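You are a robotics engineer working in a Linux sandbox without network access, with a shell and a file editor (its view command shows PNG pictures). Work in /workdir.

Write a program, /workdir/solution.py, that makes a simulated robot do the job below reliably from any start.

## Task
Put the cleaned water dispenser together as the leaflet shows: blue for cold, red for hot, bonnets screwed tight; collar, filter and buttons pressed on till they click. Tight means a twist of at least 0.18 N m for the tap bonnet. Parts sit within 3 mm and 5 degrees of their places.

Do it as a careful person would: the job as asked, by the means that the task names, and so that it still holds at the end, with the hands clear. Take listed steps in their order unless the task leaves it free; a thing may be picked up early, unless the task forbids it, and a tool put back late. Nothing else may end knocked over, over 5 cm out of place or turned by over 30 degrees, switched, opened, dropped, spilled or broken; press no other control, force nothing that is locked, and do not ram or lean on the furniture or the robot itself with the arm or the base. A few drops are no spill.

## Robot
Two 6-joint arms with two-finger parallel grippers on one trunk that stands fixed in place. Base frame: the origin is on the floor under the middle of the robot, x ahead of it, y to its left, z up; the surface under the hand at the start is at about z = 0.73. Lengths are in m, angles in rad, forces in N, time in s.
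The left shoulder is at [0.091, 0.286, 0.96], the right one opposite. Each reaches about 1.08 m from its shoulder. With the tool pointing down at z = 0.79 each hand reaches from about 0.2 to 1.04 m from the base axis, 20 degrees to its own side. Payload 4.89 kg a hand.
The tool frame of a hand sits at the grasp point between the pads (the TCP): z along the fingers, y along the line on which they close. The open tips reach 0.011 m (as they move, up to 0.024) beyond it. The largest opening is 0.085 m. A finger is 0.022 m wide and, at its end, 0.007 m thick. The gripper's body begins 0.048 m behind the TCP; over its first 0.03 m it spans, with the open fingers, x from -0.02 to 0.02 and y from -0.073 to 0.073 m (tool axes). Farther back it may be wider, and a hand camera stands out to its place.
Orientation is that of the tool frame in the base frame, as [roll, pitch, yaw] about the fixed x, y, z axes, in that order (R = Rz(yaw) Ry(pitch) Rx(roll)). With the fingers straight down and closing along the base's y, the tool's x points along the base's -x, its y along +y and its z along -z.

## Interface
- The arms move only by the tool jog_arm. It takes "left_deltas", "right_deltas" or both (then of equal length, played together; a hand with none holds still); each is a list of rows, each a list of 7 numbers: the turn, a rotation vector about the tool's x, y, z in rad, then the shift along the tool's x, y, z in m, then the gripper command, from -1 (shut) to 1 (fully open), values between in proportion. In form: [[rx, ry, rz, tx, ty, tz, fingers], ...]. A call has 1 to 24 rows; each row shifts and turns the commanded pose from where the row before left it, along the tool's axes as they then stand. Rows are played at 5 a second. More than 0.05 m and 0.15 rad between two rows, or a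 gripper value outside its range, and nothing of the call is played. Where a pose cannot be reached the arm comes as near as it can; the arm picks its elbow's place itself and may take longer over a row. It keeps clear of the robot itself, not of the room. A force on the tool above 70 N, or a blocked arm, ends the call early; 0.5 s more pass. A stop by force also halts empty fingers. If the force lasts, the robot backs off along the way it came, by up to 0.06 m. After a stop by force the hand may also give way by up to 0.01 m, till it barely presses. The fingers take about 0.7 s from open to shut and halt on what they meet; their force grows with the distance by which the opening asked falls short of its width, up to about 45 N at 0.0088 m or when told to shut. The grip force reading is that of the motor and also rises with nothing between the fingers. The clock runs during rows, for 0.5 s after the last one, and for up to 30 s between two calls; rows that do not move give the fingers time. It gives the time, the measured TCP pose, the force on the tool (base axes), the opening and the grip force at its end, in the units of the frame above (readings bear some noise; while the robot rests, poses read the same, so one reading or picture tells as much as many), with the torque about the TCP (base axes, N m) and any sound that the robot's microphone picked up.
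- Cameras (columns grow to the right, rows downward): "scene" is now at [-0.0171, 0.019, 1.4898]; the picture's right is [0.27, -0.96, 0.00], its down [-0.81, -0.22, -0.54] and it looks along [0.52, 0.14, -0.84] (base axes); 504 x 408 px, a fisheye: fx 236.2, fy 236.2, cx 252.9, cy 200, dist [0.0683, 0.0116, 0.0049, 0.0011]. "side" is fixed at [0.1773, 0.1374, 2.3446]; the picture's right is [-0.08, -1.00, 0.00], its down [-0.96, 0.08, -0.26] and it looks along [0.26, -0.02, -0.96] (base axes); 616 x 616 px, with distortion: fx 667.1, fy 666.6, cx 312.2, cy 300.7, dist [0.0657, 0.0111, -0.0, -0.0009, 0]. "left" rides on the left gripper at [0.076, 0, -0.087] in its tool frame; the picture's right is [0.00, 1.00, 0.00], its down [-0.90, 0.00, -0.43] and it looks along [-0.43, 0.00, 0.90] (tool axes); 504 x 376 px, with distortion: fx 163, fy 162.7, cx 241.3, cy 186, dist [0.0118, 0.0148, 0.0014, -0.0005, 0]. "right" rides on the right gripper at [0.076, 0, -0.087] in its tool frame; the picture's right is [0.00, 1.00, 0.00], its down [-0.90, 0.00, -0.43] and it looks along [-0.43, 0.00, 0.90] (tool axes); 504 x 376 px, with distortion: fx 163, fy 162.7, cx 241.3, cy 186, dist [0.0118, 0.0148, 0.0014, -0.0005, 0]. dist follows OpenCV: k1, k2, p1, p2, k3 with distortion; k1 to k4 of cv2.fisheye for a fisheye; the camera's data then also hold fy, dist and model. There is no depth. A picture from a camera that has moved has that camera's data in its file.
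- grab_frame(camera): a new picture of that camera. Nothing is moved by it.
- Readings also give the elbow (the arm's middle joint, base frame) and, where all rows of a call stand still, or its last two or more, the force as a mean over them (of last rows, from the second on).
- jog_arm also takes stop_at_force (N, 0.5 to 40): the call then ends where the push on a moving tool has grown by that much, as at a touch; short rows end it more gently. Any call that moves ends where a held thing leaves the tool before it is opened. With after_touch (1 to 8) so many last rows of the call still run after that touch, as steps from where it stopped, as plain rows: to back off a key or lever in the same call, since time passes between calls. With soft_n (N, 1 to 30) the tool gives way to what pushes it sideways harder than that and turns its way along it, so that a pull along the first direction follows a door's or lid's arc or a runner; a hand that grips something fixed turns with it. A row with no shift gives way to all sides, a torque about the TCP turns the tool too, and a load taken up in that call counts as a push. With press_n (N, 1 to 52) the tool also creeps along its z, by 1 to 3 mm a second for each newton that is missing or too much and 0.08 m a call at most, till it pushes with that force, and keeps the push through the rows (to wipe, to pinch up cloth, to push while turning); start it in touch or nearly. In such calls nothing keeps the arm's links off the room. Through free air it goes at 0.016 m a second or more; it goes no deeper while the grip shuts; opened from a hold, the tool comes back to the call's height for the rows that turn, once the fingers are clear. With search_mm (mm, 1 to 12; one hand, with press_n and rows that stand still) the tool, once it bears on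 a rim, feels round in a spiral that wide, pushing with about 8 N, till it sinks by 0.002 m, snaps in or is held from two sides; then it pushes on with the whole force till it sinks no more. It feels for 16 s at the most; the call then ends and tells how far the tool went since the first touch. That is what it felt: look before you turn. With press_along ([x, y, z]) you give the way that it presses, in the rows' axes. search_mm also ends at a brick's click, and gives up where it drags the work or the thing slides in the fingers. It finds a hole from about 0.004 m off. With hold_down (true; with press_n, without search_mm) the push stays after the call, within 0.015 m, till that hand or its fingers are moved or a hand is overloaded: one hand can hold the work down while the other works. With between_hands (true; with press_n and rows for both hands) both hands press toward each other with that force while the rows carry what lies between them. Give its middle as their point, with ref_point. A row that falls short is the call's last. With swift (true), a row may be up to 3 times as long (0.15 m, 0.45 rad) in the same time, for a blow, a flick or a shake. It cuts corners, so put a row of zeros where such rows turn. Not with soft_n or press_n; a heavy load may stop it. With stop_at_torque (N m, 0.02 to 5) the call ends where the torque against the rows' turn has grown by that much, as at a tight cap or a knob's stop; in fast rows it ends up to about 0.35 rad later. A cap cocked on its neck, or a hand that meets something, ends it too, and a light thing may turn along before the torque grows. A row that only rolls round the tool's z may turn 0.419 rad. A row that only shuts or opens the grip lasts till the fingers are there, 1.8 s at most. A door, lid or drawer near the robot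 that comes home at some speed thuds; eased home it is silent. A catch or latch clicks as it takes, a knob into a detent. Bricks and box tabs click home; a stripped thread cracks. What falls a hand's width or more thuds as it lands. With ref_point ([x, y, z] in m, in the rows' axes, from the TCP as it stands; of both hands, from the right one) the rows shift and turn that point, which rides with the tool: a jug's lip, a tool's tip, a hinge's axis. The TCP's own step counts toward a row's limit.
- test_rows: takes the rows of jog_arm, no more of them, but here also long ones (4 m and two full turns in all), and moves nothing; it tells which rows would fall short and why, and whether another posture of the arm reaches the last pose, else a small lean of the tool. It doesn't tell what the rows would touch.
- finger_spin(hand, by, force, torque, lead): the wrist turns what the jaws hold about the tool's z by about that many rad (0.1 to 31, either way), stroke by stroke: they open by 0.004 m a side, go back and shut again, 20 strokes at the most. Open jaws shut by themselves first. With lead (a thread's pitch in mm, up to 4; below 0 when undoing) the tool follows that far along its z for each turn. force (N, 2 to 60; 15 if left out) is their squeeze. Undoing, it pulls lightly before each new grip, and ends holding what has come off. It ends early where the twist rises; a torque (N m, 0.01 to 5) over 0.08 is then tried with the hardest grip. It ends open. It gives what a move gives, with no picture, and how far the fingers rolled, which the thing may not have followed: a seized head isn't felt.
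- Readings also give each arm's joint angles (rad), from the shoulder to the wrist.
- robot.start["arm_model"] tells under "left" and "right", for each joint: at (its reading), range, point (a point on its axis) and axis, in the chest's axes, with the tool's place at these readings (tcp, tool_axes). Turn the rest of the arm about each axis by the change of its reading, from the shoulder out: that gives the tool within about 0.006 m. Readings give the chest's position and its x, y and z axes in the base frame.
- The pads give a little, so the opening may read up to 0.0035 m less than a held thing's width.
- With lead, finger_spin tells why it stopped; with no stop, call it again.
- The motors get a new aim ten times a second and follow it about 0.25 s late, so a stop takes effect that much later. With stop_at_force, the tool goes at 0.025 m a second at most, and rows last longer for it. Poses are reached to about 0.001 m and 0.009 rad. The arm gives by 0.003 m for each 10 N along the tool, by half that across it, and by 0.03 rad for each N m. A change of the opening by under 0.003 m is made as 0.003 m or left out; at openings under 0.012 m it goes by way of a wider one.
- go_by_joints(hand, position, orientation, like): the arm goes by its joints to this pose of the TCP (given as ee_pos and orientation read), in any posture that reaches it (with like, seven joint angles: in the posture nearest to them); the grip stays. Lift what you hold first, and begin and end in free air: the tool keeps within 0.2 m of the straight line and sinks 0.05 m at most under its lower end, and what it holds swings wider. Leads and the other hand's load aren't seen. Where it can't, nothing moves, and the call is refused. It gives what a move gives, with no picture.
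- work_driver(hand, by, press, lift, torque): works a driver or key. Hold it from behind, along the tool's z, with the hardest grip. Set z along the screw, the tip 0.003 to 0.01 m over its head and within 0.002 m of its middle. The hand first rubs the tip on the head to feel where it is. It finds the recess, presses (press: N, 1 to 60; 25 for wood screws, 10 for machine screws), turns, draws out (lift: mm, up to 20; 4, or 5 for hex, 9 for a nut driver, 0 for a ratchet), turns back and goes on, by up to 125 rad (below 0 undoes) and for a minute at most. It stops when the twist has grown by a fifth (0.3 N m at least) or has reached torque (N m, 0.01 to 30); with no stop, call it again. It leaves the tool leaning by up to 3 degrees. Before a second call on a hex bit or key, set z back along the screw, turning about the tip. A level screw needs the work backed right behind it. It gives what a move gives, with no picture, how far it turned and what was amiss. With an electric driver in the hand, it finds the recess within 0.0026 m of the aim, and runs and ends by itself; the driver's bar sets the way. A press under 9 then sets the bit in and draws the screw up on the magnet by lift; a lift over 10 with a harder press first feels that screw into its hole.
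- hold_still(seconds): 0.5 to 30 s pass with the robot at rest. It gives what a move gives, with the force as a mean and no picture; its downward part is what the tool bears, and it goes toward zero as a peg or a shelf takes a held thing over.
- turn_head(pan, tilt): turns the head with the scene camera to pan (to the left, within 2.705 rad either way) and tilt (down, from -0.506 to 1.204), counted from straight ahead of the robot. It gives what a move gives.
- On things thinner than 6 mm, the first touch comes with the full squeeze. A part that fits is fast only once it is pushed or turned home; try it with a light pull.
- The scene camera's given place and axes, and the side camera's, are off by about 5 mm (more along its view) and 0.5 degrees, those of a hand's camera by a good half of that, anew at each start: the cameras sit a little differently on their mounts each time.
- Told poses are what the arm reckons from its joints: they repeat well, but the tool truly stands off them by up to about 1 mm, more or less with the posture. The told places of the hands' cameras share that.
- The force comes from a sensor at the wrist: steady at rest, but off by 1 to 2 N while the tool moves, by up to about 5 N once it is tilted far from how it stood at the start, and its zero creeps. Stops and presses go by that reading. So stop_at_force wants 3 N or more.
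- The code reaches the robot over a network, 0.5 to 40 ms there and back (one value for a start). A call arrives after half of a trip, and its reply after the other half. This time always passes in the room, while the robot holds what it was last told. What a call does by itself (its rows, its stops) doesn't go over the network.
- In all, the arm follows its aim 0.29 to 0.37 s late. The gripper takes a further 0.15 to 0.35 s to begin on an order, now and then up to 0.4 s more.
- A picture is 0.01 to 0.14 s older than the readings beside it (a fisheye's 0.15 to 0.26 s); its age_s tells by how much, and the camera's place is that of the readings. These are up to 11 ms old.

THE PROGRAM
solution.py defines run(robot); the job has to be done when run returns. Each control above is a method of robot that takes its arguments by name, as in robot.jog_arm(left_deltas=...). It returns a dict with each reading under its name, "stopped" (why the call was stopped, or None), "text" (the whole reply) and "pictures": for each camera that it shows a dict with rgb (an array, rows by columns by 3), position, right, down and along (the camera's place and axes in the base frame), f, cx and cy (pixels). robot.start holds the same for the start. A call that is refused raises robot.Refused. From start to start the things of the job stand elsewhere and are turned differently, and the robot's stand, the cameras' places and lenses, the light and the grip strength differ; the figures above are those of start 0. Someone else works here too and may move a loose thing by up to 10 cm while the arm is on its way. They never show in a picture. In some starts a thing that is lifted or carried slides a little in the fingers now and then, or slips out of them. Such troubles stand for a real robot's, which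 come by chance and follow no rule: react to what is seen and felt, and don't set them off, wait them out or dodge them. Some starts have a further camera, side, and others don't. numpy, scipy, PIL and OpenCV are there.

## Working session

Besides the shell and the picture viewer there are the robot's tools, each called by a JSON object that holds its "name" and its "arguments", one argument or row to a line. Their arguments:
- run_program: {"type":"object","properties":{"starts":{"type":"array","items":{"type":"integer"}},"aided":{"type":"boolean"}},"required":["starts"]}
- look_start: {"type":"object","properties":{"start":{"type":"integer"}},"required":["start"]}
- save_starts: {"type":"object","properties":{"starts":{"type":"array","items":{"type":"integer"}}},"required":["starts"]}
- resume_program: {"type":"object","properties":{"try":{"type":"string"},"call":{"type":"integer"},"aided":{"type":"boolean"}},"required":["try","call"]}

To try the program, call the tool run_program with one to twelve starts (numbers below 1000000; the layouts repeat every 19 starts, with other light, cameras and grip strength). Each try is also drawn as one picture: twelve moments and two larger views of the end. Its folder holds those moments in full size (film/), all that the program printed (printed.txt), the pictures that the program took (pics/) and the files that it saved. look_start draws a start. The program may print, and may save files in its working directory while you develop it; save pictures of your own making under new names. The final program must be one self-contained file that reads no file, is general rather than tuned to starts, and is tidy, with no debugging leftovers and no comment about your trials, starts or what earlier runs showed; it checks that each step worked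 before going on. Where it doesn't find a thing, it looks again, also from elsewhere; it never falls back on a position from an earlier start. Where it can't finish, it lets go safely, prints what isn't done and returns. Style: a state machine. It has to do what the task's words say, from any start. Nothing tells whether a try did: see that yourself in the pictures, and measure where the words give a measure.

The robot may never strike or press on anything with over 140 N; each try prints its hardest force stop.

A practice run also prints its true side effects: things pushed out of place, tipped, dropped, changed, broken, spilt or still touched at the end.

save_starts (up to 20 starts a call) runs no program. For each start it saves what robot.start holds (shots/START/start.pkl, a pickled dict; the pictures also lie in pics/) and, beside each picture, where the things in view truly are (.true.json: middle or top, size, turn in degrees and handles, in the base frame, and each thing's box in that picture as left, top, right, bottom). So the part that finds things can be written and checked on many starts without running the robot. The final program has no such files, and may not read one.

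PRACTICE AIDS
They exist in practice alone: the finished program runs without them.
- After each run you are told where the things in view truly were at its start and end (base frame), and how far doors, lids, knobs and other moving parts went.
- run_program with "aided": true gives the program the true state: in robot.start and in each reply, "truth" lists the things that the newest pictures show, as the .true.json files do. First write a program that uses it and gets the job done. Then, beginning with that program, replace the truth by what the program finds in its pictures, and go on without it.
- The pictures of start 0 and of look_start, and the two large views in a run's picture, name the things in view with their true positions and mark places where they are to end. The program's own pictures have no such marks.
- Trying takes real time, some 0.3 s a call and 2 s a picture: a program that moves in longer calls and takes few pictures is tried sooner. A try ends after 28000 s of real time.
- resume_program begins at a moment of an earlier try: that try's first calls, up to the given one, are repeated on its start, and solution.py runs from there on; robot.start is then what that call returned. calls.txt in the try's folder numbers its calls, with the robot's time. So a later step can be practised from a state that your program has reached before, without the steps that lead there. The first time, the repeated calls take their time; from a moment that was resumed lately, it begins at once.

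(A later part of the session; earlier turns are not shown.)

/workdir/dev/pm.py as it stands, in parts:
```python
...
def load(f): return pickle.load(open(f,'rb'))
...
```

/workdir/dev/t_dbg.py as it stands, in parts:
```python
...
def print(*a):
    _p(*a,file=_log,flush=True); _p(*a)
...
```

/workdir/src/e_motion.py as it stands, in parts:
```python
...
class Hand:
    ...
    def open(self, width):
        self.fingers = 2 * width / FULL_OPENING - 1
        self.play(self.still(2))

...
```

{"name": "run_program", "arguments": {
  "starts": [176,177,178,179,180,181,182,183,184,185,186,187],
  "aided": false
}}

```text
start 176: the program ran to its end; ended at 2214 s after 989 calls; force stops 0; side effects: none; picture: runs/030_start176/film.png
truly, at the start (base frame, m): tank baffle middle [0.639, -0.42, 0.756], turned -153.0 degrees; tap valve middle [0.743, 0.237, 0.759], turned 63.0 degrees; tap spring middle [0.763, -0.336, 0.742], turned -177.0 degrees; tap valve middle [0.631, -0.327, 0.759], turned 97.0 degrees; tap spring middle [0.666, -0.558, 0.742], turned 77.0 degrees; drip pan middle [0.832, -0.474, 0.742], turned -121.0 degrees; drip grille middle [0.858, 0.15, 0.741], turned -139.0 degrees; bottle collar middle [0.62, 0.165, 0.758], turned 59.0 degrees; air filter middle [0.836, 0.038, 0.743], turned 124.0 degrees; tap bonnet middle [0.757, 0.31, 0.74], turned -113.0 degrees; tap button middle [0.763, -0.235, 0.738], turned -125.0 degrees; tap bonnet middle [0.575, 0.317, 0.74], turned -102.0 degrees; tap button middle [0.601, 0.024, 0.738], turned 93.0 degrees; desk water dispenser middle [0.73, -0.1, 0.837], turned 90.0 degrees; leaflet middle [0.409, -0.428, 0.863], turned 84.0 degrees
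truly, at the end (base frame, m): tank baffle middle [0.684, -0.1, 0.886], turned 0.0 degrees; tap valve middle [0.831, -0.134, 0.891], turned -173.0 degrees; tap spring middle [0.831, -0.135, 0.888], turned -31.0 degrees; tap valve middle [0.832, -0.064, 0.891], turned -117.0 degrees; tap spring middle [0.831, -0.064, 0.888], turned -128.0 degrees; drip pan middle [0.831, -0.099, 0.746], turned 89.0 degrees; drip grille middle [0.832, -0.099, 0.76], turned -91.0 degrees; bottle collar middle [0.684, -0.099, 0.945], turned -115.0 degrees; air filter middle [0.756, -0.027, 0.948], turned -23.0 degrees; tap bonnet middle [0.831, -0.064, 0.895], turned -120.0 degrees; tap button middle [0.831, -0.134, 0.919], turned -82.0 degrees; tap bonnet middle [0.831, -0.134, 0.895], turned -78.0 degrees; tap button middle [0.832, -0.064, 0.919], turned -134.0 degrees; leaflet middle [0.409, -0.428, 0.863], turned 84.0 degrees
baffle: the part is no longer where it was
filter: it stops 8 mm too high
filter: it slipped out of the fingers
filter: it stops 5 mm too high
The dispenser is put together.

start 177: the program ran to its end; ended at 1468 s after 671 calls; force stops 0; side effects: none; picture: runs/030_start177/film.png
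truly, at the start (base frame, m): tank baffle middle [0.611, 0.276, 0.756], turned -43.0 degrees; tap valve middle [0.669, -0.322, 0.759], turned -69.0 degrees; tap spring middle [0.717, 0.184, 0.742], turned -153.0 degrees; tap valve middle [0.419, 0.151, 0.759], turned -85.0 degrees; tap spring middle [0.645, 0.105, 0.742], turned 54.0 degrees; drip pan middle [0.494, 0.109, 0.742], turned -75.0 degrees; drip grille middle [0.561, -0.291, 0.741], turned -66.0 degrees; bottle collar middle [0.78, -0.466, 0.758], turned -87.0 degrees; air filter middle [0.403, -0.377, 0.743], turned -118.0 degrees; tap bonnet middle [0.748, -0.247, 0.74], turned -22.0 degrees; tap button middle [0.387, 0.013, 0.738], turned 53.0 degrees; tap bonnet middle [0.466, -0.237, 0.74], turned 142.0 degrees; tap button middle [0.365, -0.119, 0.738], turned 107.0 degrees; desk water dispenser middle [0.57, -0.1, 0.837], turned -90.0 degrees
truly, at the end (base frame, m): tank baffle middle [0.616, -0.101, 0.886], turned -44.0 degrees; tap valve middle [0.469, -0.066, 0.891], turned 71.0 degrees; tap spring middle [0.468, -0.136, 0.888], turned -180.0 degrees; tap valve middle [0.469, -0.136, 0.891], turned -70.0 degrees; tap spring middle [0.469, -0.066, 0.888], turned 59.0 degrees; drip pan middle [0.469, -0.1, 0.746], turned -91.0 degrees; drip grille middle [0.468, -0.101, 0.76], turned -91.0 degrees; bottle collar middle [0.616, -0.1, 0.945], turned -90.0 degrees; air filter middle [0.545, -0.172, 0.948], turned -119.0 degrees; tap bonnet middle [0.469, -0.066, 0.895], turned -5.0 degrees; tap button middle [0.469, -0.066, 0.919], turned 51.0 degrees; tap bonnet middle [0.469, -0.136, 0.895], turned 169.0 degrees; tap button middle [0.469, -0.136, 0.919], turned 83.0 degrees
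cold valve: it slipped out of the fingers
The dispenser is put together.

start 178: the program ran to its end; ended at 1521 s after 743 calls; force stops 0; side effects: none; picture: runs/030_start178/film.png
truly, at the start (base frame, m): tank baffle middle [0.66, 0.293, 0.756], turned 148.0 degrees; tap valve middle [0.426, 0.194, 0.759], turned 152.0 degrees; tap spring middle [0.576, 0.153, 0.742], turned -45.0 degrees; tap valve middle [0.53, 0.404, 0.759], turned 135.0 degrees; tap spring middle [0.441, 0.141, 0.742], turned -76.0 degrees; drip pan middle [0.506, 0.188, 0.742], turned -90.0 degrees; drip grille middle [0.433, -0.216, 0.741], turned 77.0 degrees; bottle collar middle [0.584, -0.24, 0.758], turned -155.0 degrees; tap bonnet middle [0.385, -0.021, 0.74], turned -36.0 degrees; tap button middle [0.394, 0.101, 0.738], turned -153.0 degrees; tap bonnet middle [0.452, -0.419, 0.74], turned -38.0 degrees; tap button middle [0.661, 0.171, 0.738], turned -141.0 degrees; desk water dispenser middle [0.57, 0.0, 0.837], turned -90.0 degrees
truly, at the end (base frame, m): tank baffle middle [0.617, -0.001, 0.886], turned 152.0 degrees; tap valve middle [0.469, 0.035, 0.891], turned 157.0 degrees; tap spring middle [0.47, -0.035, 0.888], turned -36.0 degrees; tap valve middle [0.469, -0.035, 0.891], turned 63.0 degrees; tap spring middle [0.468, 0.035, 0.888], turned -71.0 degrees; drip pan middle [0.47, -0.001, 0.746], turned 91.0 degrees; drip grille middle [0.471, -0.001, 0.76], turned -89.0 degrees; bottle collar middle [0.617, 0.0, 0.945], turned -152.0 degrees; air filter middle [0.545, -0.072, 0.948], turned 71.0 degrees; tap bonnet middle [0.47, 0.035, 0.895], turned -64.0 degrees; tap button middle [0.469, 0.035, 0.919], turned -158.0 degrees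; tap bonnet middle [0.47, -0.035, 0.895], turned -27.0 degrees; tap button middle [0.469, -0.035, 0.919], turned -100.0 degrees
hot valve: it slipped out of the fingers
hot spring: the part is no longer where it was
The dispenser is put together.

start 179: the program ran to its end; ended at 1741 s after 847 calls; force stops 0; side effects: none; picture: runs/030_start179/film.png
truly, at the start (base frame, m): tank baffle middle [0.635, 0.306, 0.756], turned -86.0 degrees; tap valve middle [0.586, -0.057, 0.759], turned 42.0 degrees; tap valve middle [0.545, 0.361, 0.759], turned 152.0 degrees; tap spring middle [0.497, 0.271, 0.742], turned 110.0 degrees; drip pan middle [0.442, 0.49, 0.742], turned -106.0 degrees; drip grille middle [0.418, -0.148, 0.741], turned -97.0 degrees; bottle collar middle [0.75, -0.183, 0.758], turned -91.0 degrees; air filter middle [0.561, -0.263, 0.743], turned 21.0 degrees; tap bonnet middle [0.593, -0.11, 0.74], turned 174.0 degrees; tap button middle [0.446, 0.281, 0.738], turned -171.0 degrees; tap bonnet middle [0.496, -0.197, 0.74], turned -40.0 degrees; tap button middle [0.417, -0.299, 0.738], turned 22.0 degrees; desk water dispenser middle [0.57, 0.1, 0.837], turned -90.0 degrees; leaflet middle [0.853, 0.488, 0.863], turned -79.0 degrees
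truly, at the end (base frame, m): tank baffle middle [0.617, 0.1, 0.886], turned -85.0 degrees; tap valve middle [0.47, 0.136, 0.891], turned 13.0 degrees; tap valve middle [0.47, 0.066, 0.891], turned 145.0 degrees; tap spring middle [0.469, 0.136, 0.888], turned 111.0 degrees; drip pan middle [0.471, 0.101, 0.746], turned 90.0 degrees; drip grille middle [0.471, 0.102, 0.76], turned 90.0 degrees; bottle collar middle [0.617, 0.1, 0.945], turned -88.0 degrees; air filter middle [0.544, 0.029, 0.948], turned 21.0 degrees; tap bonnet middle [0.47, 0.136, 0.895], turned -168.0 degrees; tap button middle [0.47, 0.136, 0.919], turned -175.0 degrees; tap bonnet middle [0.47, 0.066, 0.896], turned -168.0 degrees; tap button middle [0.47, 0.066, 0.919], turned 22.0 degrees
hot spring: it slipped out of the fingers
hot spring: the fingers met something
The dispenser is put together.

start 180: the program ran to its end; ended at 1404 s after 625 calls; force stops 0; side effects: none; picture: runs/030_start180/film.png
truly, at the start (base frame, m): tank baffle middle [0.612, 0.352, 0.756], turned -122.0 degrees; tap valve middle [0.55, -0.278, 0.759], turned -152.0 degrees; tap spring middle [0.482, 0.49, 0.742], turned 16.0 degrees; tap valve middle [0.412, 0.52, 0.759], turned -43.0 degrees; tap spring middle [0.634, 0.244, 0.742], turned -126.0 degrees; drip pan middle [0.413, 0.329, 0.742], turned -80.0 degrees; drip grille middle [0.418, -0.162, 0.741], turned -90.0 degrees; bottle collar middle [0.673, -0.214, 0.758], turned -172.0 degrees; air filter middle [0.693, -0.08, 0.743], turned -175.0 degrees; tap bonnet middle [0.589, -0.072, 0.74], turned -175.0 degrees; tap button middle [0.511, 0.262, 0.738], turned -79.0 degrees; tap bonnet middle [0.479, -0.09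, 0.74], turned 9.0 degrees; tap button middle [0.485, -0.18, 0.738], turned 176.0 degrees; desk water dispenser middle [0.57, 0.1, 0.837], turned -90.0 degrees; leaflet middle [0.832, 0.481, 0.863], turned -94.0 degrees
truly, at the end (base frame, m): tank baffle middle [0.615, 0.1, 0.886], turned -128.0 degrees; tap valve middle [0.467, 0.134, 0.891], turned -154.0 degrees; tap spring middle [0.468, 0.134, 0.888], turned 3.0 degrees; tap valve middle [0.468, 0.064, 0.891], turned -60.0 degrees; drip pan middle [0.469, 0.098, 0.746], turned 90.0 degrees; drip grille middle [0.47, 0.098, 0.76], turned 90.0 degrees; bottle collar middle [0.615, 0.1, 0.945], turned -174.0 degrees; air filter middle [0.544, 0.027, 0.948], turned 152.0 degrees; tap bonnet middle [0.468, 0.064, 0.895], turned 150.0 degrees; tap button middle [0.467, 0.134, 0.919], turned -53.0 degrees; tap bonnet middle [0.468, 0.134, 0.895], turned 19.0 degrees; tap button middle [0.468, 0.064, 0.919], turned 177.0 degrees
The dispenser is put together.

start 181: the program ran to its end; ended at 1671 s after 773 calls; force stops 0; side effects: none; picture: runs/030_start181/film.png
truly, at the start (base frame, m): tank baffle middle [0.594, 0.197, 0.756], turned -67.0 degrees; tap valve middle [0.805, -0.177, 0.759], turned -30.0 degrees; tap spring middle [0.319, 0.311, 0.742], turned 68.0 degrees; tap valve middle [0.545, 0.104, 0.759], turned 106.0 degrees; tap spring middle [0.735, 0.052, 0.742], turned 155.0 degrees; drip pan middle [0.444, 0.165, 0.742], turned 128.0 degrees; drip grille middle [0.408, -0.258, 0.741], turned 95.0 degrees; bottle collar middle [0.619, -0.439, 0.758], turned 19.0 degrees; air filter middle [0.639, -0.207, 0.743], turned -34.0 degrees; tap bonnet middle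 [0.605, -0.282, 0.74], turned 2.0 degrees; tap button middle [0.398, 0.344, 0.738], turned -149.0 degrees; tap bonnet middle [0.456, -0.407, 0.74], turned -52.0 degrees; tap button middle [0.327, -0.131, 0.738], turned 21.0 degrees; desk water dispenser middle [0.52, -0.05, 0.837], turned -90.0 degrees; leaflet middle [0.838, 0.338, 0.863], turned -81.0 degrees
truly, at the end (base frame, m): tank baffle middle [0.565, -0.051, 0.886], turned -65.0 degrees; tap valve middle [0.417, -0.015, 0.891], turned -27.0 degrees; tap spring middle [0.418, -0.085, 0.888], turned 75.0 degrees; tap valve middle [0.417, -0.085, 0.891], turned 162.0 degrees; tap spring middle [0.417, -0.015, 0.888], turned -174.0 degrees; drip pan middle [0.418, -0.049, 0.746], turned 90.0 degrees; drip grille middle [0.419, -0.049, 0.76], turned -90.0 degrees; bottle collar middle [0.565, -0.05, 0.945], turned 24.0 degrees; air filter middle [0.492, -0.122, 0.948], turned -90.0 degrees; tap bonnet middle [0.418, -0.015, 0.895], turned 22.0 degrees; tap button middle [0.417, -0.015, 0.919], turned -147.0 degrees; tap bonnet middle [0.418, -0.085, 0.895], turned -38.0 degrees; tap button middle [0.417, -0.085, 0.919], turned 6.0 degrees
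hot button: the part is no longer where it was
drip pan: it slipped out of the fingers
The dispenser is put together.

start 182: the program ran to its end; ended at 1402 s after 620 calls; force stops 0; side effects: none; picture: runs/030_start182/film.png
truly, at the start (base frame, m): tank baffle middle [0.796, 0.451, 0.756], turned 16.0 degrees; tap valve middle [0.499, 0.194, 0.759], turned 97.0 degrees; tap spring middle [0.74, 0.223, 0.742], turned 147.0 degrees; tap valve middle [0.49, -0.058, 0.759], turned 106.0 degrees; tap spring middle [0.849, 0.039, 0.742], turned 65.0 degrees; drip pan middle [0.585, 0.477, 0.742], turned -33.0 degrees; drip grille middle [0.522, -0.245, 0.741], turned -109.0 degrees; bottle collar middle [0.821, -0.195, 0.758], turned 111.0 degrees; air filter middle [0.944, 0.025, 0.743], turned 46.0 degrees; tap bonnet middle [0.665, -0.316, 0.74], turned 174.0 degrees; tap bonnet middle [0.586, -0.066, 0.74], turned -146.0 degrees; tap button middle [0.505, -0.124, 0.738], turned -137.0 degrees; desk water dispenser middle [0.67, 0.1, 0.837], turned -90.0 degrees
truly, at the end (base frame, m): tank baffle middle [0.715, 0.1, 0.886], turned 14.0 degrees; tap valve middle [0.567, 0.131, 0.891], turned 80.0 degrees; tap valve middle [0.569, 0.062, 0.891], turned 120.0 degrees; drip pan middle [0.569, 0.097, 0.746], turned 91.0 degrees; drip grille middle [0.57, 0.099, 0.76], turned -89.0 degrees; bottle collar middle [0.715, 0.1, 0.945], turned 113.0 degrees; air filter middle [0.645, 0.026, 0.948], turned 152.0 degrees; tap bonnet middle [0.567, 0.131, 0.895], turned -167.0 degrees; tap button middle [0.567, 0.131, 0.919], turned 3.0 degrees; tap bonnet middle [0.569, 0.061, 0.895], turned -147.0 degrees; tap button middle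 [0.569, 0.062, 0.919], turned -132.0 degrees
The dispenser is put together.

start 183: the program ran to its end; ended at 1474 s after 685 calls; force stops 0; side effects: none; picture: runs/030_start183/film.png
truly, at the start (base frame, m): tank baffle middle [0.705, 0.339, 0.756], turned 141.0 degrees; tap valve middle [0.649, -0.221, 0.759], turned 47.0 degrees; tap spring middle [0.484, 0.235, 0.742], turned -178.0 degrees; tap valve middle [0.622, 0.109, 0.759], turned -34.0 degrees; tap spring middle [0.67, 0.165, 0.742], turned -41.0 degrees; drip pan middle [0.766, 0.145, 0.742], turned 127.0 degrees; drip grille middle [0.639, -0.335, 0.741], turned 91.0 degrees; bottle collar middle [0.822, -0.473, 0.758], turned -78.0 degrees; air filter middle [0.511, -0.301, 0.743], turned -106.0 degrees; tap bonnet middle [0.539, -0.225, 0.74], turned 84.0 degrees; tap button middle [0.578, 0.154, 0.738], turned 128.0 degrees; tap bonnet middle [0.749, -0.197, 0.74], turned -45.0 degrees; tap button middle [0.494, 0.089, 0.738], turned -47.0 degrees; desk water dispenser middle [0.67, -0.05, 0.837], turned -90.0 degrees
truly, at the end (base frame, m): tank baffle middle [0.718, -0.05, 0.886], turned 137.0 degrees; tap valve middle [0.569, -0.016, 0.891], turned 15.0 degrees; tap spring middle [0.57, -0.086, 0.888], turned -179.0 degrees; tap valve middle [0.571, -0.086, 0.891], turned -3.0 degrees; tap spring middle [0.569, -0.017, 0.888], turned -59.0 degrees; drip pan middle [0.57, -0.052, 0.746], turned -89.0 degrees; drip grille middle [0.571, -0.053, 0.76], turned 91.0 degrees; bottle collar middle [0.717, -0.05, 0.945], turned -73.0 degrees; air filter middle [0.645, -0.123, 0.948], turned -107.0 degrees; tap bonnet middle [0.57, -0.016, 0.895], turned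 95.0 degrees; tap button middle [0.569, -0.016, 0.919], turned 136.0 degrees; tap bonnet middle [0.57, -0.086, 0.895], turned -99.0 degrees; tap button middle [0.571, -0.086, 0.919], turned -43.0 degrees
cold spring: another part has been moved
The dispenser is put together.

start 184: the program ran to its end; ended at 2346 s after 1145 calls; force stops 0; side effects: wd bonnet1 on the floor; wd valve1 is still touched; picture: runs/030_start184/film.png
truly, at the start (base frame, m): tank baffle middle [0.81, -0.297, 0.756], turned -29.0 degrees; tap valve middle [0.719, 0.245, 0.759], turned -164.0 degrees; tap spring middle [0.926, -0.299, 0.742], turned 134.0 degrees; tap valve middle [0.581, 0.007, 0.759], turned 135.0 degrees; tap spring middle [0.713, -0.294, 0.742], turned -79.0 degrees; drip pan middle [0.807, -0.154, 0.742], turned 157.0 degrees; drip grille middle [0.844, 0.389, 0.741], turned 97.0 degrees; bottle collar middle [0.623, 0.368, 0.758], turned 57.0 degrees; air filter middle [0.601, 0.134, 0.743], turned -136.0 degrees; tap bonnet middle [0.92, 0.253, 0.74], turned -110.0 degrees; tap button middle [0.921, -0.221, 0.738], turned 129.0 degrees; tap bonnet middle [0.965, 0.086, 0.74], turned 57.0 degrees; tap button middle [0.797, 0.267, 0.738], turned 159.0 degrees; leaflet middle [0.488, -0.239, 0.863], turned 89.0 degrees; desk water dispenser middle [0.78, 0.05, 0.837], turned 90.0 degrees; pack of surface wipes middle [0.4, 0.53, 0.756], turned 98.0 degrees
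truly, at the end (base frame, m): 
cold spring: the part is no longer where it was
hot bonnet: it slipped out of the fingers
hot bonnet: the fingers are 14.5 mm apart
hot bonnet: the fingers are 14.5 mm apart
hot bonnet: the fingers are 14.5 mm apart
hot bonnet: the fingers are 14.5 mm apart
hot bonnet: the fingers are 14.5 mm apart
hot bonnet: the fingers are 14.5 mm apart
hot bonnet: the fingers are 14.5 mm apart
hot bonnet: the fingers are 14.5 mm apart
Not done: hot bonnet, cold button, hot button, drip pan, grille

start 185: the program ran to its end; ended at 1686 s after 839 calls; force stops 0; side effects: none; picture: runs/030_start185/film.png
truly, at the start (base frame, m): tank baffle middle [0.767, 0.301, 0.756], turned 164.0 degrees; tap valve middle [0.546, 0.076, 0.759], turned -28.0 degrees; tap spring middle [0.857, 0.268, 0.742], turned 135.0 degrees; tap valve middle [0.551, -0.182, 0.759], turned -17.0 degrees; tap spring middle [0.708, 0.186, 0.742], turned -13.0 degrees; drip pan middle [0.579, 0.226, 0.742], turned 105.0 degrees; drip grille middle [0.653, -0.296, 0.741], turned 118.0 degrees; bottle collar middle [0.912, -0.391, 0.758], turned 6.0 degrees; air filter middle [0.798, -0.142, 0.743], turned 88.0 degrees; tap bonnet middle [0.907, -0.135, 0.74], turned 66.0 degrees; tap button middle [0.768, 0.403, 0.738], turned 0.0 degrees; tap bonnet middle [0.671, -0.181, 0.74], turned 144.0 degrees; tap button middle [0.533, -0.022, 0.738], turned 104.0 degrees; desk water dispenser middle [0.72, 0.0, 0.837], turned -90.0 degrees
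truly, at the end (base frame, m): tank baffle middle [0.767, 0.001, 0.886], turned 161.0 degrees; tap valve middle [0.62, 0.035, 0.891], turned -40.0 degrees; tap spring middle [0.619, -0.035, 0.888], turned 179.0 degrees; tap valve middle [0.62, -0.035, 0.891], turned -19.0 degrees; tap spring middle [0.619, 0.035, 0.888], turned 3.0 degrees; drip pan middle [0.62, -0.001, 0.746], turned -90.0 degrees; drip grille middle [0.619, -0.001, 0.76], turned 90.0 degrees; bottle collar middle [0.766, 0.001, 0.945], turned 8.0 degrees; air filter middle [0.695, -0.072, 0.948], turned 25.0 degrees; tap bonnet middle [0.62, -0.035, 0.895], turned 73.0 degrees; tap button middle [0.62, 0.035, 0.919], turned -1.0 degrees; tap bonnet middle [0.619, 0.035, 0.895], turned 136.0 degrees; tap button middle [0.62, -0.035, 0.919], turned 64.0 degrees
hot spring: it slipped out of the fingers
hot spring: it slipped out of the fingers
grille: the part is no longer where it was
grille: the part is no longer where it was
The dispenser is put together.

start 186: the program ran to its end; ended at 1368 s after 627 calls; force stops 0; side effects: none; picture: runs/030_start186/film.png
truly, at the start (base frame, m): tank baffle middle [0.686, 0.397, 0.756], turned 117.0 degrees; tap valve middle [0.503, -0.234, 0.759], turned 54.0 degrees; tap spring middle [0.613, 0.21, 0.742], turned 92.0 degrees; tap valve middle [0.668, 0.25, 0.759], turned 58.0 degrees; tap spring middle [0.546, 0.157, 0.742], turned -61.0 degrees; drip pan middle [0.477, 0.324, 0.742], turned 110.0 degrees; drip grille middle [0.446, -0.341, 0.741], turned 91.0 degrees; bottle collar middle [0.792, -0.202, 0.758], turned -97.0 degrees; air filter middle [0.443, -0.13, 0.743], turned 154.0 degrees; tap bonnet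 middle [0.594, -0.317, 0.74], turned -4.0 degrees; tap button middle [0.738, 0.13, 0.738], turned 105.0 degrees; tap bonnet middle [0.446, -0.183, 0.74], turned 75.0 degrees; tap button middle [0.68, -0.345, 0.738], turned 13.0 degrees; desk water dispenser middle [0.62, 0.0, 0.837], turned -90.0 degrees
truly, at the end (base frame, m): tank baffle middle [0.667, -0.001, 0.886], turned 117.0 degrees; tap valve middle [0.519, 0.035, 0.891], turned 54.0 degrees; tap spring middle [0.518, 0.035, 0.888], turned 97.0 degrees; tap valve middle [0.519, -0.035, 0.891], turned 82.0 degrees; tap spring middle [0.52, -0.035, 0.888], turned -53.0 degrees; drip pan middle [0.52, -0.001, 0.746], turned 90.0 degrees; drip grille middle [0.519, -0.002, 0.76], turned -90.0 degrees; bottle collar middle [0.666, 0.0, 0.945], turned -117.0 degrees; air filter middle [0.594, -0.072, 0.948], turned -144.0 degrees; tap bonnet middle [0.519, 0.035, 0.895], turned 9.0 degrees; tap button middle [0.519, 0.035, 0.919], turned -5.0 degrees; tap bonnet middle [0.519, -0.035, 0.895], turned 85.0 degrees; tap button middle [0.519, -0.035, 0.919], turned 16.0 degrees
collar: the part is no longer where it was
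The dispenser is put together.

start 187: the program ran to its end; ended at 1320 s after 626 calls; force stops 0; side effects: none; picture: runs/030_start187/film.png
truly, at the start (base frame, m): tank baffle middle [0.66, 0.366, 0.756], turned 99.0 degrees; tap valve middle [0.44, 0.174, 0.759], turned 96.0 degrees; tap spring middle [0.633, 0.197, 0.742], turned 101.0 degrees; tap valve middle [0.487, -0.087, 0.759], turned -87.0 degrees; tap spring middle [0.346, 0.046, 0.742], turned 120.0 degrees; drip pan middle [0.48, 0.323, 0.742], turned 89.0 degrees; drip grille middle [0.361, -0.257, 0.741], turned -75.0 degrees; bottle collar middle [0.641, -0.148, 0.758], turned -48.0 degrees; air filter middle [0.507, -0.128, 0.743], turned -81.0 degrees; tap bonnet middle [0.491, -0.285, 0.74], turned 36.0 degrees; tap button middle [0.486, 0.434, 0.738], turned -112.0 degrees; tap bonnet middle [0.334, -0.068, 0.74], turned 156.0 degrees; tap button middle [0.432, -0.087, 0.738], turned -11.0 degrees; desk water dispenser middle [0.52, 0.05, 0.837], turned -90.0 degrees
truly, at the end (base frame, m): tank baffle middle [0.567, 0.051, 0.886], turned -139.0 degrees; tap valve middle [0.42, 0.087, 0.891], turned 19.0 degrees; tap spring middle [0.42, 0.018, 0.888], turned 154.0 degrees; tap valve middle [0.42, 0.017, 0.891], turned -170.0 degrees; tap spring middle [0.42, 0.087, 0.888], turned -147.0 degrees; drip pan middle [0.421, 0.051, 0.746], turned -91.0 degrees; drip grille middle [0.422, 0.052, 0.76], turned -90.0 degrees; bottle collar middle [0.567, 0.051, 0.945], turned -45.0 degrees; air filter middle [0.494, -0.02, 0.948], turned -44.0 degrees; tap bonnet middle [0.419, 0.017, 0.895], turned 52.0 degrees; tap button middle [0.42, 0.087, 0.919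], turned 177.0 degrees; tap bonnet middle [0.42, 0.087, 0.895], turned 167.0 degrees; tap button middle [0.42, 0.017, 0.919], turned -9.0 degrees
baffle: the part is no longer where it was
The dispenser is put together.
```

View /workdir/runs/030_start184/film.png

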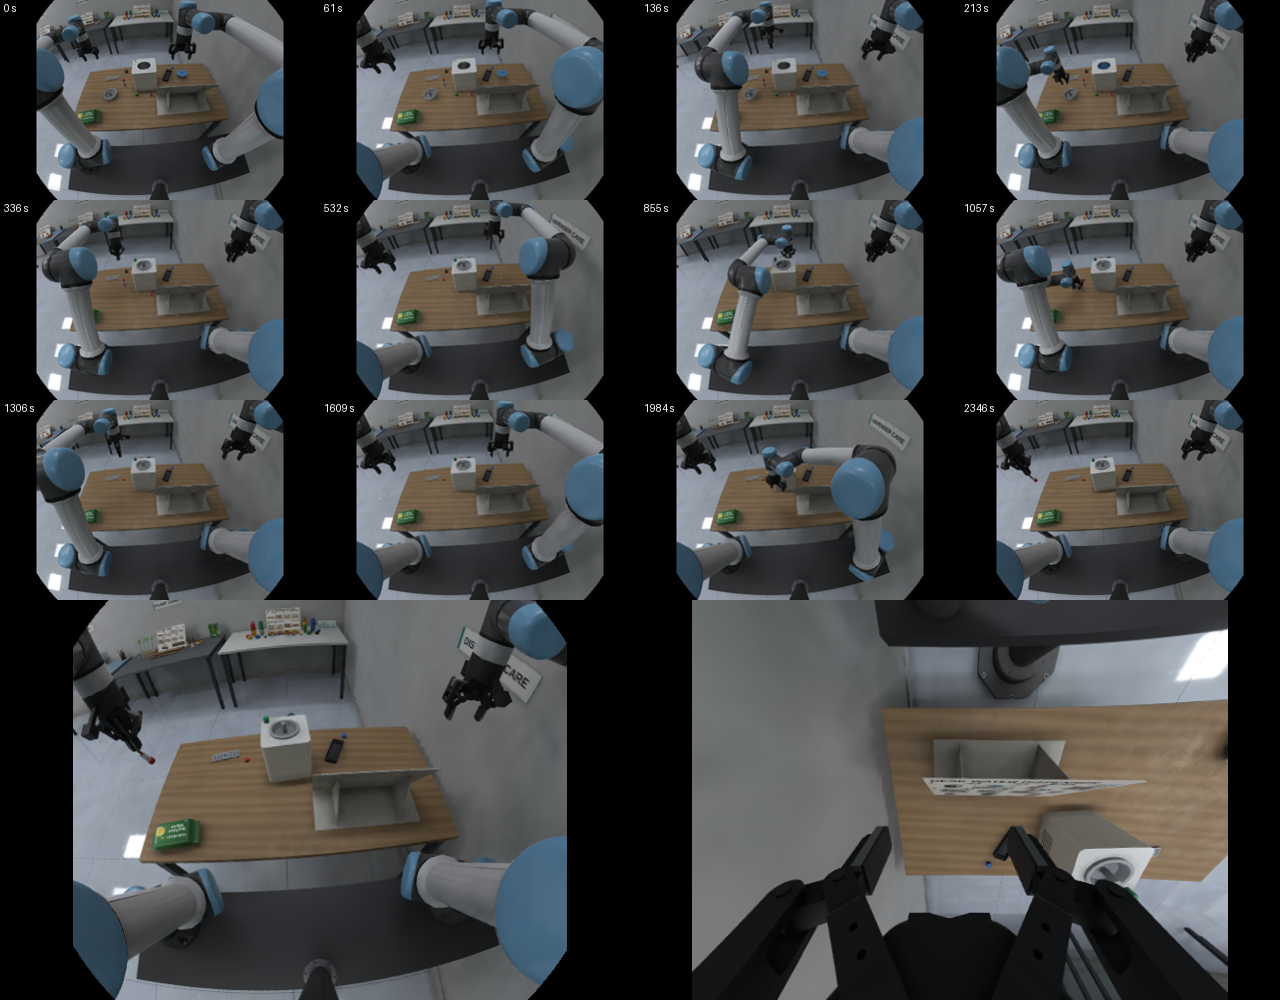

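```bash
cd /workdir; du -sh runs; ls runs/030_start184 runs/030_start184/film; ls runs/030_start184/pics | wc -l; grep -n -i -E "left the tool|heard|thud" runs/030_start184/calls.txt | head -20; sed -n 1,5p runs/030_start184/calls.txt | cut -c1-200
```

```text
853M	runs
runs/030_start184:
calls.txt
film
film.png
pics
printed.txt
solution.py

runs/030_start184/film:
00_0s.png
01_61s.png
02_136s.png
03_213s.png
04_336s.png
05_532s.png
06_855s.png
07_1057s.png
08_1306s.png
09_1609s.png
10_1984s.png
11_2346s.png
400
1 0.2 s test_rows
2 4.5 s jog_arm
3 4.6 s test_rows
4 8.9 s jog_arm
5 9.0 s grab_frame
```

```bash
cd /workdir; ls runs/030_start184/pics | sed -n 100,220p | tr '\n' ' '; echo; grep -n grab_frame runs/030_start184/calls.txt | sed -n 45,80p | tr '\n' ';'; cat runs/030_start184/printed.txt; cat dev/keep.sh
```

```text
1116_right.png 1123_left.json 1123_left.png 1140_left.json 1140_left.png 1144_left.json 1144_left.png 1148_left.json 1148_left.png 1151_left.json 1151_left.png 1154_left.json 1154_left.png 1157_left.json 1157_left.png 1162_right.json 1162_right.png 1165_right.json 1165_right.png 1169_right.json 1169_right.png 1172_right.json 1172_right.png 1176_right.json 1176_right.png 1179_right.json 1179_right.png 1185_left.json 1185_left.png 1189_left.json 1189_left.png 118_right.json 118_right.png 1196_right.json 1196_right.png 1204_left.json 1204_left.png 121_right.json 121_right.png 132_left.json 132_left.png 135_left.json 135_left.png 143_left.json 143_left.png 161_left.json 161_left.png 167_left.json 167_left.png 175_left.json 175_left.png 183_left.json 183_left.png 199_left.json 199_left.png 205_left.json 205_left.png 212_left.json 212_left.png 220_left.json 220_left.png 233_left.json 233_left.png 239_left.json 239_left.png 247_left.json 247_left.png 255_left.json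 255_left.png 265_left.json 265_left.png 274_right.json 274_right.png 282_right.json 282_right.png 285_right.json 285_right.png 289_right.json 289_right.png 293_right.json 293_right.png 296_right.json 296_right.png 299_right.json 299_right.png 304_left.json 304_left.png 307_left.json 307_left.png 311_left.json 311_left.png 315_left.json 315_left.png 319_left.json 319_left.png 322_left.json 322_left.png 331_right.json 331_right.png 338_right.json 338_right.png 345_right.json 345_right.png 355_right.json 355_right.png 360_right.json 360_right.png 367_right.json 367_right.png 375_right.json 375_right.png 385_right.json 385_right.png 394_left.json 394_left.png 401_left.json 401_left.png 408_left.json 408_left.png 525_left.json 525_left.png 
256:256 537.5 s grab_frame;259:259 540.9 s grab_frame;264:264 548.3 s grab_frame;267:267 551.7 s grab_frame;271:271 558.3 s grab_frame;274:274 561.3 s grab_frame;278:278 567.8 s grab_frame;281:281 571.2 s grab_frame;289:289 591.4 s grab_frame;296:296 603.5 s grab_frame;303:303 617.2 s grab_frame;312:312 636.9 s grab_frame;317:317 646.7 s grab_frame;323:323 656.8 s grab_frame;331:331 674.2 s grab_frame;340:340 693.9 s grab_frame;349:349 715.5 s grab_frame;356:356 727.8 s grab_frame;362:362 738.7 s grab_frame;473:473 1003.8 s grab_frame;477:477 1012.5 s grab_frame;484:484 1024.5 s grab_frame;497:497 1049.3 s grab_frame;502:502 1057.1 s grab_frame;516:516 1082.0 s grab_frame;519:519 1085.4 s grab_frame;523:523 1091.9 s grab_frame;526:526 1095.0 s grab_frame;529:529 1100.6 s grab_frame;532:532 1104.0 s grab_frame;537:537 1111.6 s grab_frame;540:540 1115.1 s grab_frame;544:544 1121.6 s grab_frame;547:547 1124.6 s grab_frame;550:550 1130.2 s grab_frame;553:553 1133.7 s grab_frame;cold spring: the part is no longer where it was
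hot bonnet: it slipped out of the fingers
hot bonnet: the fingers are 14.5 mm apart
hot bonnet: the fingers are 14.5 mm apart
hot bonnet: the fingers are 14.5 mm apart
hot bonnet: the fingers are 14.5 mm apart
hot bonnet: the fingers are 14.5 mm apart
hot bonnet: the fingers are 14.5 mm apart
hot bonnet: the fingers are 14.5 mm apart
hot bonnet: the fingers are 14.5 mm apart
Not done: hot bonnet, cold button, hot button, drip pan, grille
#!/bin/bash
# keep.sh RUN : copies the logs, drops the tool's duplicate pictures
cd /workdir; for d in runs/$1_*; do cp $d/log.txt logs/$(basename $d).txt; rm -rf $d/pics; done; du -sh runs; date
```

```bash
cd /workdir; sed -n 478,517p runs/030_start184/calls.txt | tr '\n' ';'; python - <<'E'
import cv2,numpy as np,glob,json,re
fs=sorted(glob.glob('runs/030_start184/pics/*.png'),key=lambda f:int(re.findall(r'/(\d+)_',f)[-1]))
n=[int(re.findall(r'/(\d+)_',f)[-1]) for f in fs]
sel=[f for f,k in zip(fs,n) if 520<=k<=600][:9]
print(sel)
ims=[]
for f in sel:
    im=cv2.imread(f); cv2.putText(im,f.split('/')[-1],(5,20),0,.6,(0,255,255),2); ims.append(im); print(f,json.load(open(f[:-3]+'json')).get('position'))
while len(ims)<9: ims.append(0*ims[0])
cv2.imwrite('tmp/a.png',np.vstack([np.hstack(ims[i:i+3]) for i in(0,3,6)]))
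E
```

```text
478 1014.1 s jog_arm;479 1016.0 s jog_arm;480 1018.1 s jog_arm;481 1020.2 s jog_arm;482 1022.4 s jog_arm;483 1024.5 s jog_arm;484 1024.5 s grab_frame;485 1025.9 s jog_arm;486 1027.6 s jog_arm;487 1029.7 s jog_arm;488 1029.8 s test_rows;489 1035.3 s jog_arm;490 1037.2 s jog_arm;491 1039.7 s jog_arm;492 1041.2 s jog_arm;493 1043.3 s jog_arm;494 1043.8 s test_rows;495 1048.1 s jog_arm;496 1049.2 s jog_arm;497 1049.3 s grab_frame;498 1050.9 s jog_arm;499 1052.8 s jog_arm;500 1054.9 s jog_arm;501 1057.0 s jog_arm;502 1057.1 s grab_frame;503 1058.4 s jog_arm;504 1060.6 s jog_arm;505 1062.8 s jog_arm;506 1062.8 s test_rows;507 1066.0 s jog_arm;508 1067.5 s jog_arm;509 1067.5 s test_rows;510 1073.0 s jog_arm;511 1075.0 s jog_arm;512 1076.7 s jog_arm;513 1078.8 s jog_arm;514 1078.8 s test_rows;515 1082.0 s jog_arm;516 1082.0 s grab_frame;517 1082.0 s test_rows;['runs/030_start184/pics/525_left.png', 'runs/030_start184/pics/529_left.png', 'runs/030_start184/pics/536_left.png', 'runs/030_start184/pics/549_left.png', 'runs/030_start184/pics/555_left.png', 'runs/030_start184/pics/569_left.png', 'runs/030_start184/pics/572_left.png', 'runs/030_start184/pics/576_left.png', 'runs/030_start184/pics/579_left.png']
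runs/030_start184/pics/525_left.png [0.8795, 0.0152, 1.1038]
runs/030_start184/pics/529_left.png [0.9651, 0.0878, 0.9135]
runs/030_start184/pics/536_left.png [0.9633, 0.0891, 0.8825]
runs/030_start184/pics/549_left.png [0.6092, 0.2997, 0.8711]
runs/030_start184/pics/555_left.png [0.6072, 0.2996, 0.8387]
runs/030_start184/pics/569_left.png [0.3117, 0.339, 1.194]
runs/030_start184/pics/572_left.png [0.4932, 0.3388, 1.2062]
runs/030_start184/pics/576_left.png [0.8859, 0.3773, 1.2073]
runs/030_start184/pics/579_left.png [0.8355, 0.2189, 1.2063]
```

View /workdir/tmp/a.png

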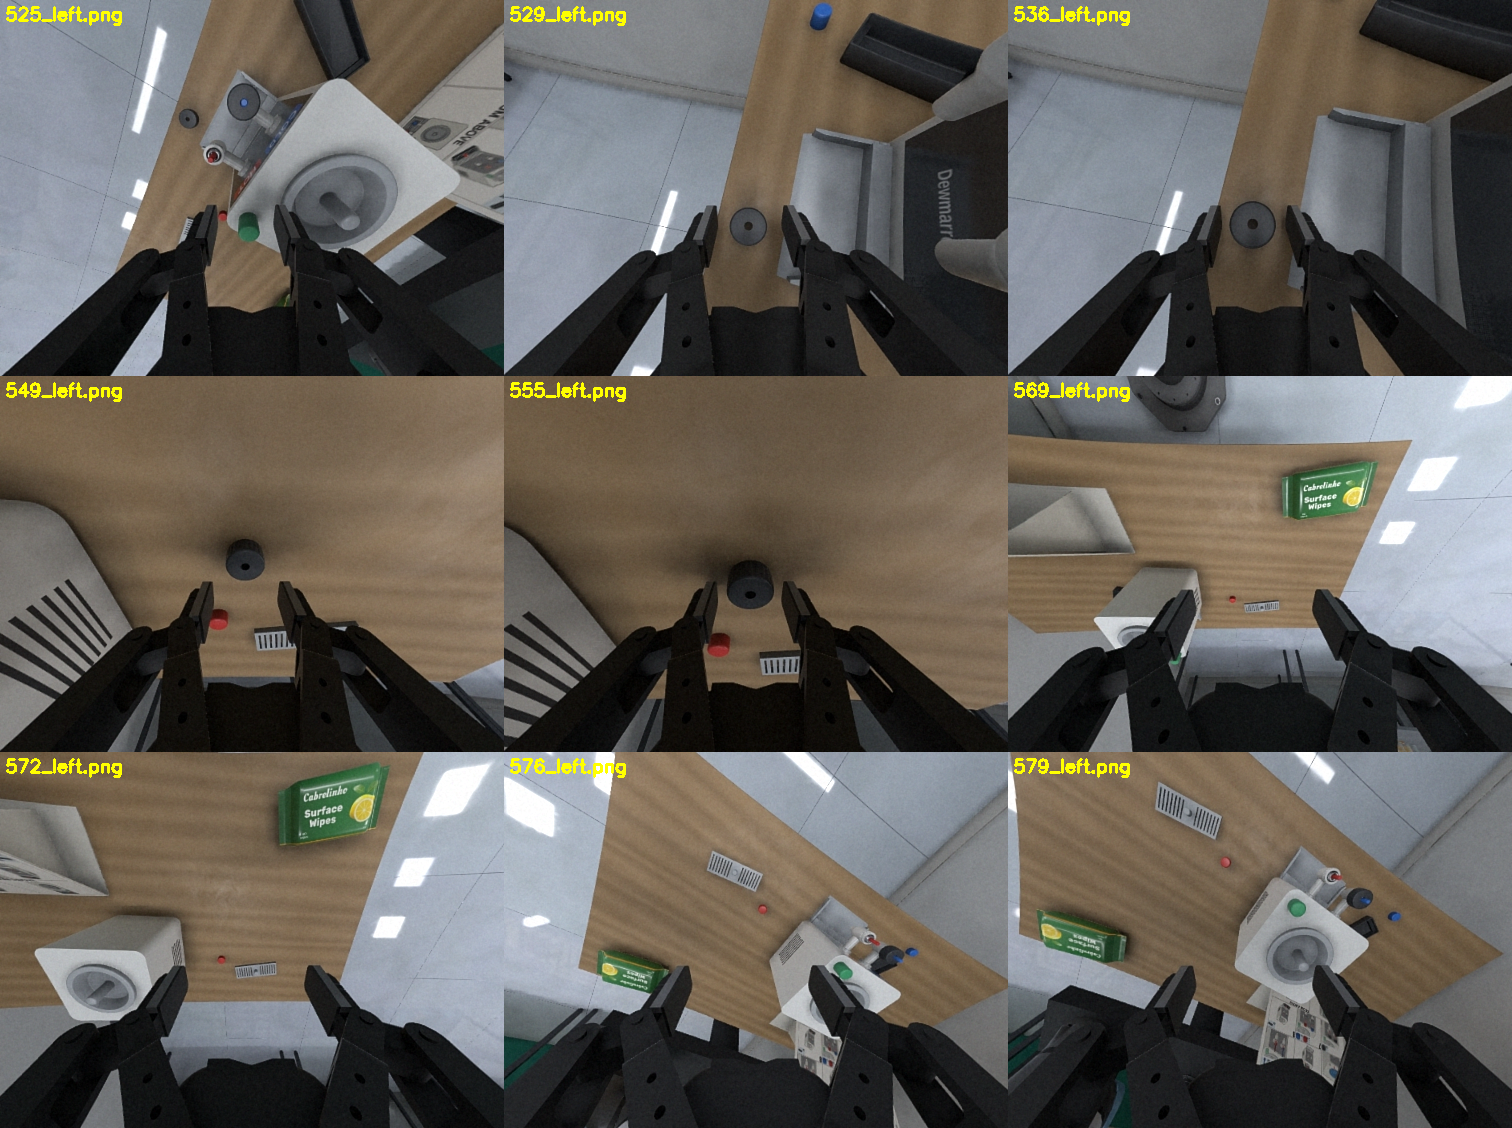

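```bash
cd /workdir; for d in runs/030_*; do [ $d != runs/030_start176 ] && rm -rf $d/pics; done; ls logs | cut -c1-3 | sort | uniq -c | tr '\n' ' '; echo; grep -A1 -H "slipped out" logs/*.txt | grep -v "^--" | sed 's/logs\///' | paste - - | cut -c1-230 | sed 's/it slipped out of the fingers//; s/[0-9]*_start[0-9]*.txt-//'
```

```text
     12 025      12 026      12 027       8 029 
025_start114.txt:hot button: 	   in grasp call 333 pic 91 at t 964 D [145.6 274.7  66.7] w 0.0 ['heard: snap']
025_start114.txt:grille: 	   in grasp call 733 pic 242 at t 2406 D [ 25.8 431.5  63.9] w 0.0272 ['heard: snap']
025_start122.txt:filter: 	   in carry call 199 pic 90 at t 758 D [ 61.1 241.3 274.7] w 0.0 ['heard: thud']
025_start122.txt:filter: 	   in carry call 240 pic 109 at t 908 D [ 19.4 341.1 139.4] w 0.0 ['heard: thud']
025_start122.txt:cold spring: 	   in grasp call 378 pic 157 at t 1299 D [-131.6  -21.7   74.9] w 0.0 ['heard: snap']
025_start123.txt:hot valve: 	   in carry call 127 pic 49 at t 375 D [ 201.4 -421.5  256.7] w 0.0 ['heard: thud']
025_start134.txt:hot valve: 	   in carry call 222 pic 85 at t 680 D [ -61.1 -216.4  317.2] w 0.0 ['heard: thud']
025_start136.txt:cold bonnet: 	   in grasp call 297 pic 103 at t 894 D [-183.3  148.8   67.4] w 0.0 ['heard: snap']
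025_start140.txt:drip pan: 	   in carry call 631 pic 176 at t 1787 D [109.4 284.1  89.5] w 0.0 ['heard: snap']
025_start140.txt:grille: 	   in carry call 745 pic 215 at t 2115 D [ 79.6 232.   91.1] w 0.0396 ['heard: snap']
025_start147.txt:drip pan: 	   in grasp call 719 pic 214 at t 2037 D [ 195.6 -293.8   76.7] w 0.0 ['heard: snap']
026_start158.txt:collar: 	   in carry call 58 pic 29 at t 203 D [-164.4  365.6  184.4] w 0.0 []
026_start158.txt:hot spring: 	   in carry call 201 pic 80 at t 597 D [  21.2 -122.6  283.8] w 0.0 ['heard: thud']
026_start158.txt:grille: 	   in carry call 526 pic 152 at t 1551 D [109.  225.4  96.2] w 0.0 ['heard: snap']
027_start175.txt:collar: 	   in grasp call 70 pic 29 at t 237 D [-123.   394.7   96.2] w 0.0 []
027_start175.txt:cold button: 	   in grasp call 456 pic 104 at t 1226 D [ 157.7 -135.2   69.4] w 0.0 ['heard: snap']
```

```bash
cd /workdir; python - <<'E'
import cv2,numpy as np,glob,json,re
fs=sorted(glob.glob('runs/030_start176/pics/*.png'),key=lambda f:int(re.findall(r'/(\d+)_',f)[-1]))
for f in fs[30:110]:
    j=json.load(open(f[:-3]+'json')); p=j['position']
    if p[2]<1.15: print(f.split('/')[-1],p,end=' | ')
E
```

```text
157_right.png [0.6463, -0.3895, 0.9168] | 162_right.png [0.6459, -0.3909, 0.8856] | 170_right.png [0.75, -0.1391, 1.1096] | 175_right.png [0.7499, -0.1405, 1.0082] | 179_right.png [0.7502, -0.1412, 1.0912] | 189_left.png [0.5413, 0.1632, 0.9151] | 197_left.png [0.5407, 0.1618, 0.8828] | 204_left.png [0.7579, -0.0866, 1.1077] | 220_left.png [0.7566, -0.084, 1.0947] | 225_left.png [0.7599, 0.054, 0.8881] | 233_left.png [0.7596, 0.0533, 0.8556] | 241_left.png [0.8244, 0.0032, 1.0903] | 371_left.png [0.4184, 0.0697, 0.8877] | 378_left.png [0.4206, 0.0712, 0.8552] | 386_left.png [0.8264, 0.0001, 1.089] | 516_left.png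 [0.5737, 0.1557, 0.8869] | 519_left.png [0.5749, 0.1557, 0.8559] | 526_left.png [0.8247, -0.0022, 1.0903] | 544_left.png [0.8247, 0.0002, 1.0826] | 548_left.png [0.7541, -0.0268, 1.0998] | 553_left.png [0.7035, 0.2418, 0.9437] | 560_left.png [0.7045, 0.2396, 0.9119] | 567_left.png [0.8498, -0.1666, 1.0966] | 574_left.png [0.8489, -0.1661, 1.0771] | 583_right.png [0.5754, -0.3447, 0.9335] | 590_right.png [0.575, -0.3445, 0.9015] | 597_right.png [0.884, -0.0836, 1.0868] | 607_right.png [0.8844, -0.0874, 1.0656] | 612_right.png [0.6868, -0.3407, 0.8921] | 618_right.png [0.6862, -0.3387, 0.8606] | 625_right.png [0.8938, -0.1769, 1.0712] | 657_right.png [0.8976, -0.1735, 1.0517] | 662_right.png [0.6082, -0.5635, 0.9042] | 669_right.png [0.6086, -0.5616, 0.8734] | 677_right.png [0.8823, -0.0864, 1.0827] | 686_right.png [0.8892, -0.084, 1.059] | 691_right.png [0.4988, 0.3219, 0.8843] | 695_right.png [0.498, 0.3186, 0.8511] | 703_right.png [0.7727, -0.1866, 1.0615] | 757_right.png [0.8294, -0.1351, 1.0438] | 765_left.png [0.6614, 0.3157, 0.8711] | 770_left.png [0.6623, 0.3135, 0.8378] | 777_left.png [0.7408, -0.079, 1.0487] | 873_left.png [0.8306, -0.0629, 1.1044] | 881_right.png [0.7384, -0.3397, 0.8544] | 885_right.png [0.7382, -0.3404, 0.8223] | 891_right.png [0.8818, -0.2267, 1.0323] | 906_right.png [0.8303, -0.137, 1.0668] | 916_left.png [0.5994, 0.0312, 0.9142] | 920_left.png [0.601, 0.0324, 0.8812] | 928_left.png [0.8265, -0.0695, 1.0915] | 
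```

```bash
cd /workdir; python - <<'E'
import cv2,numpy as np,glob,json,re
sel=['225','233','241','371','378','386','516','519','526','544','548']
ims=[]
for k in sel:
    im=cv2.imread(f'runs/030_start176/pics/{k}_left.png')[110:310,140:340]; im=cv2.resize(im,None,fx=2,fy=2,interpolation=cv2.INTER_CUBIC); cv2.putText(im,k,(5,20),0,.6,(0,255,255),2); ims.append(im)
while len(ims)<12: ims.append(0*ims[0])
cv2.imwrite('tmp/a.png',np.vstack([np.hstack(ims[i:i+4]) for i in(0,4,8)]))
E
```

```text
(no output)
```

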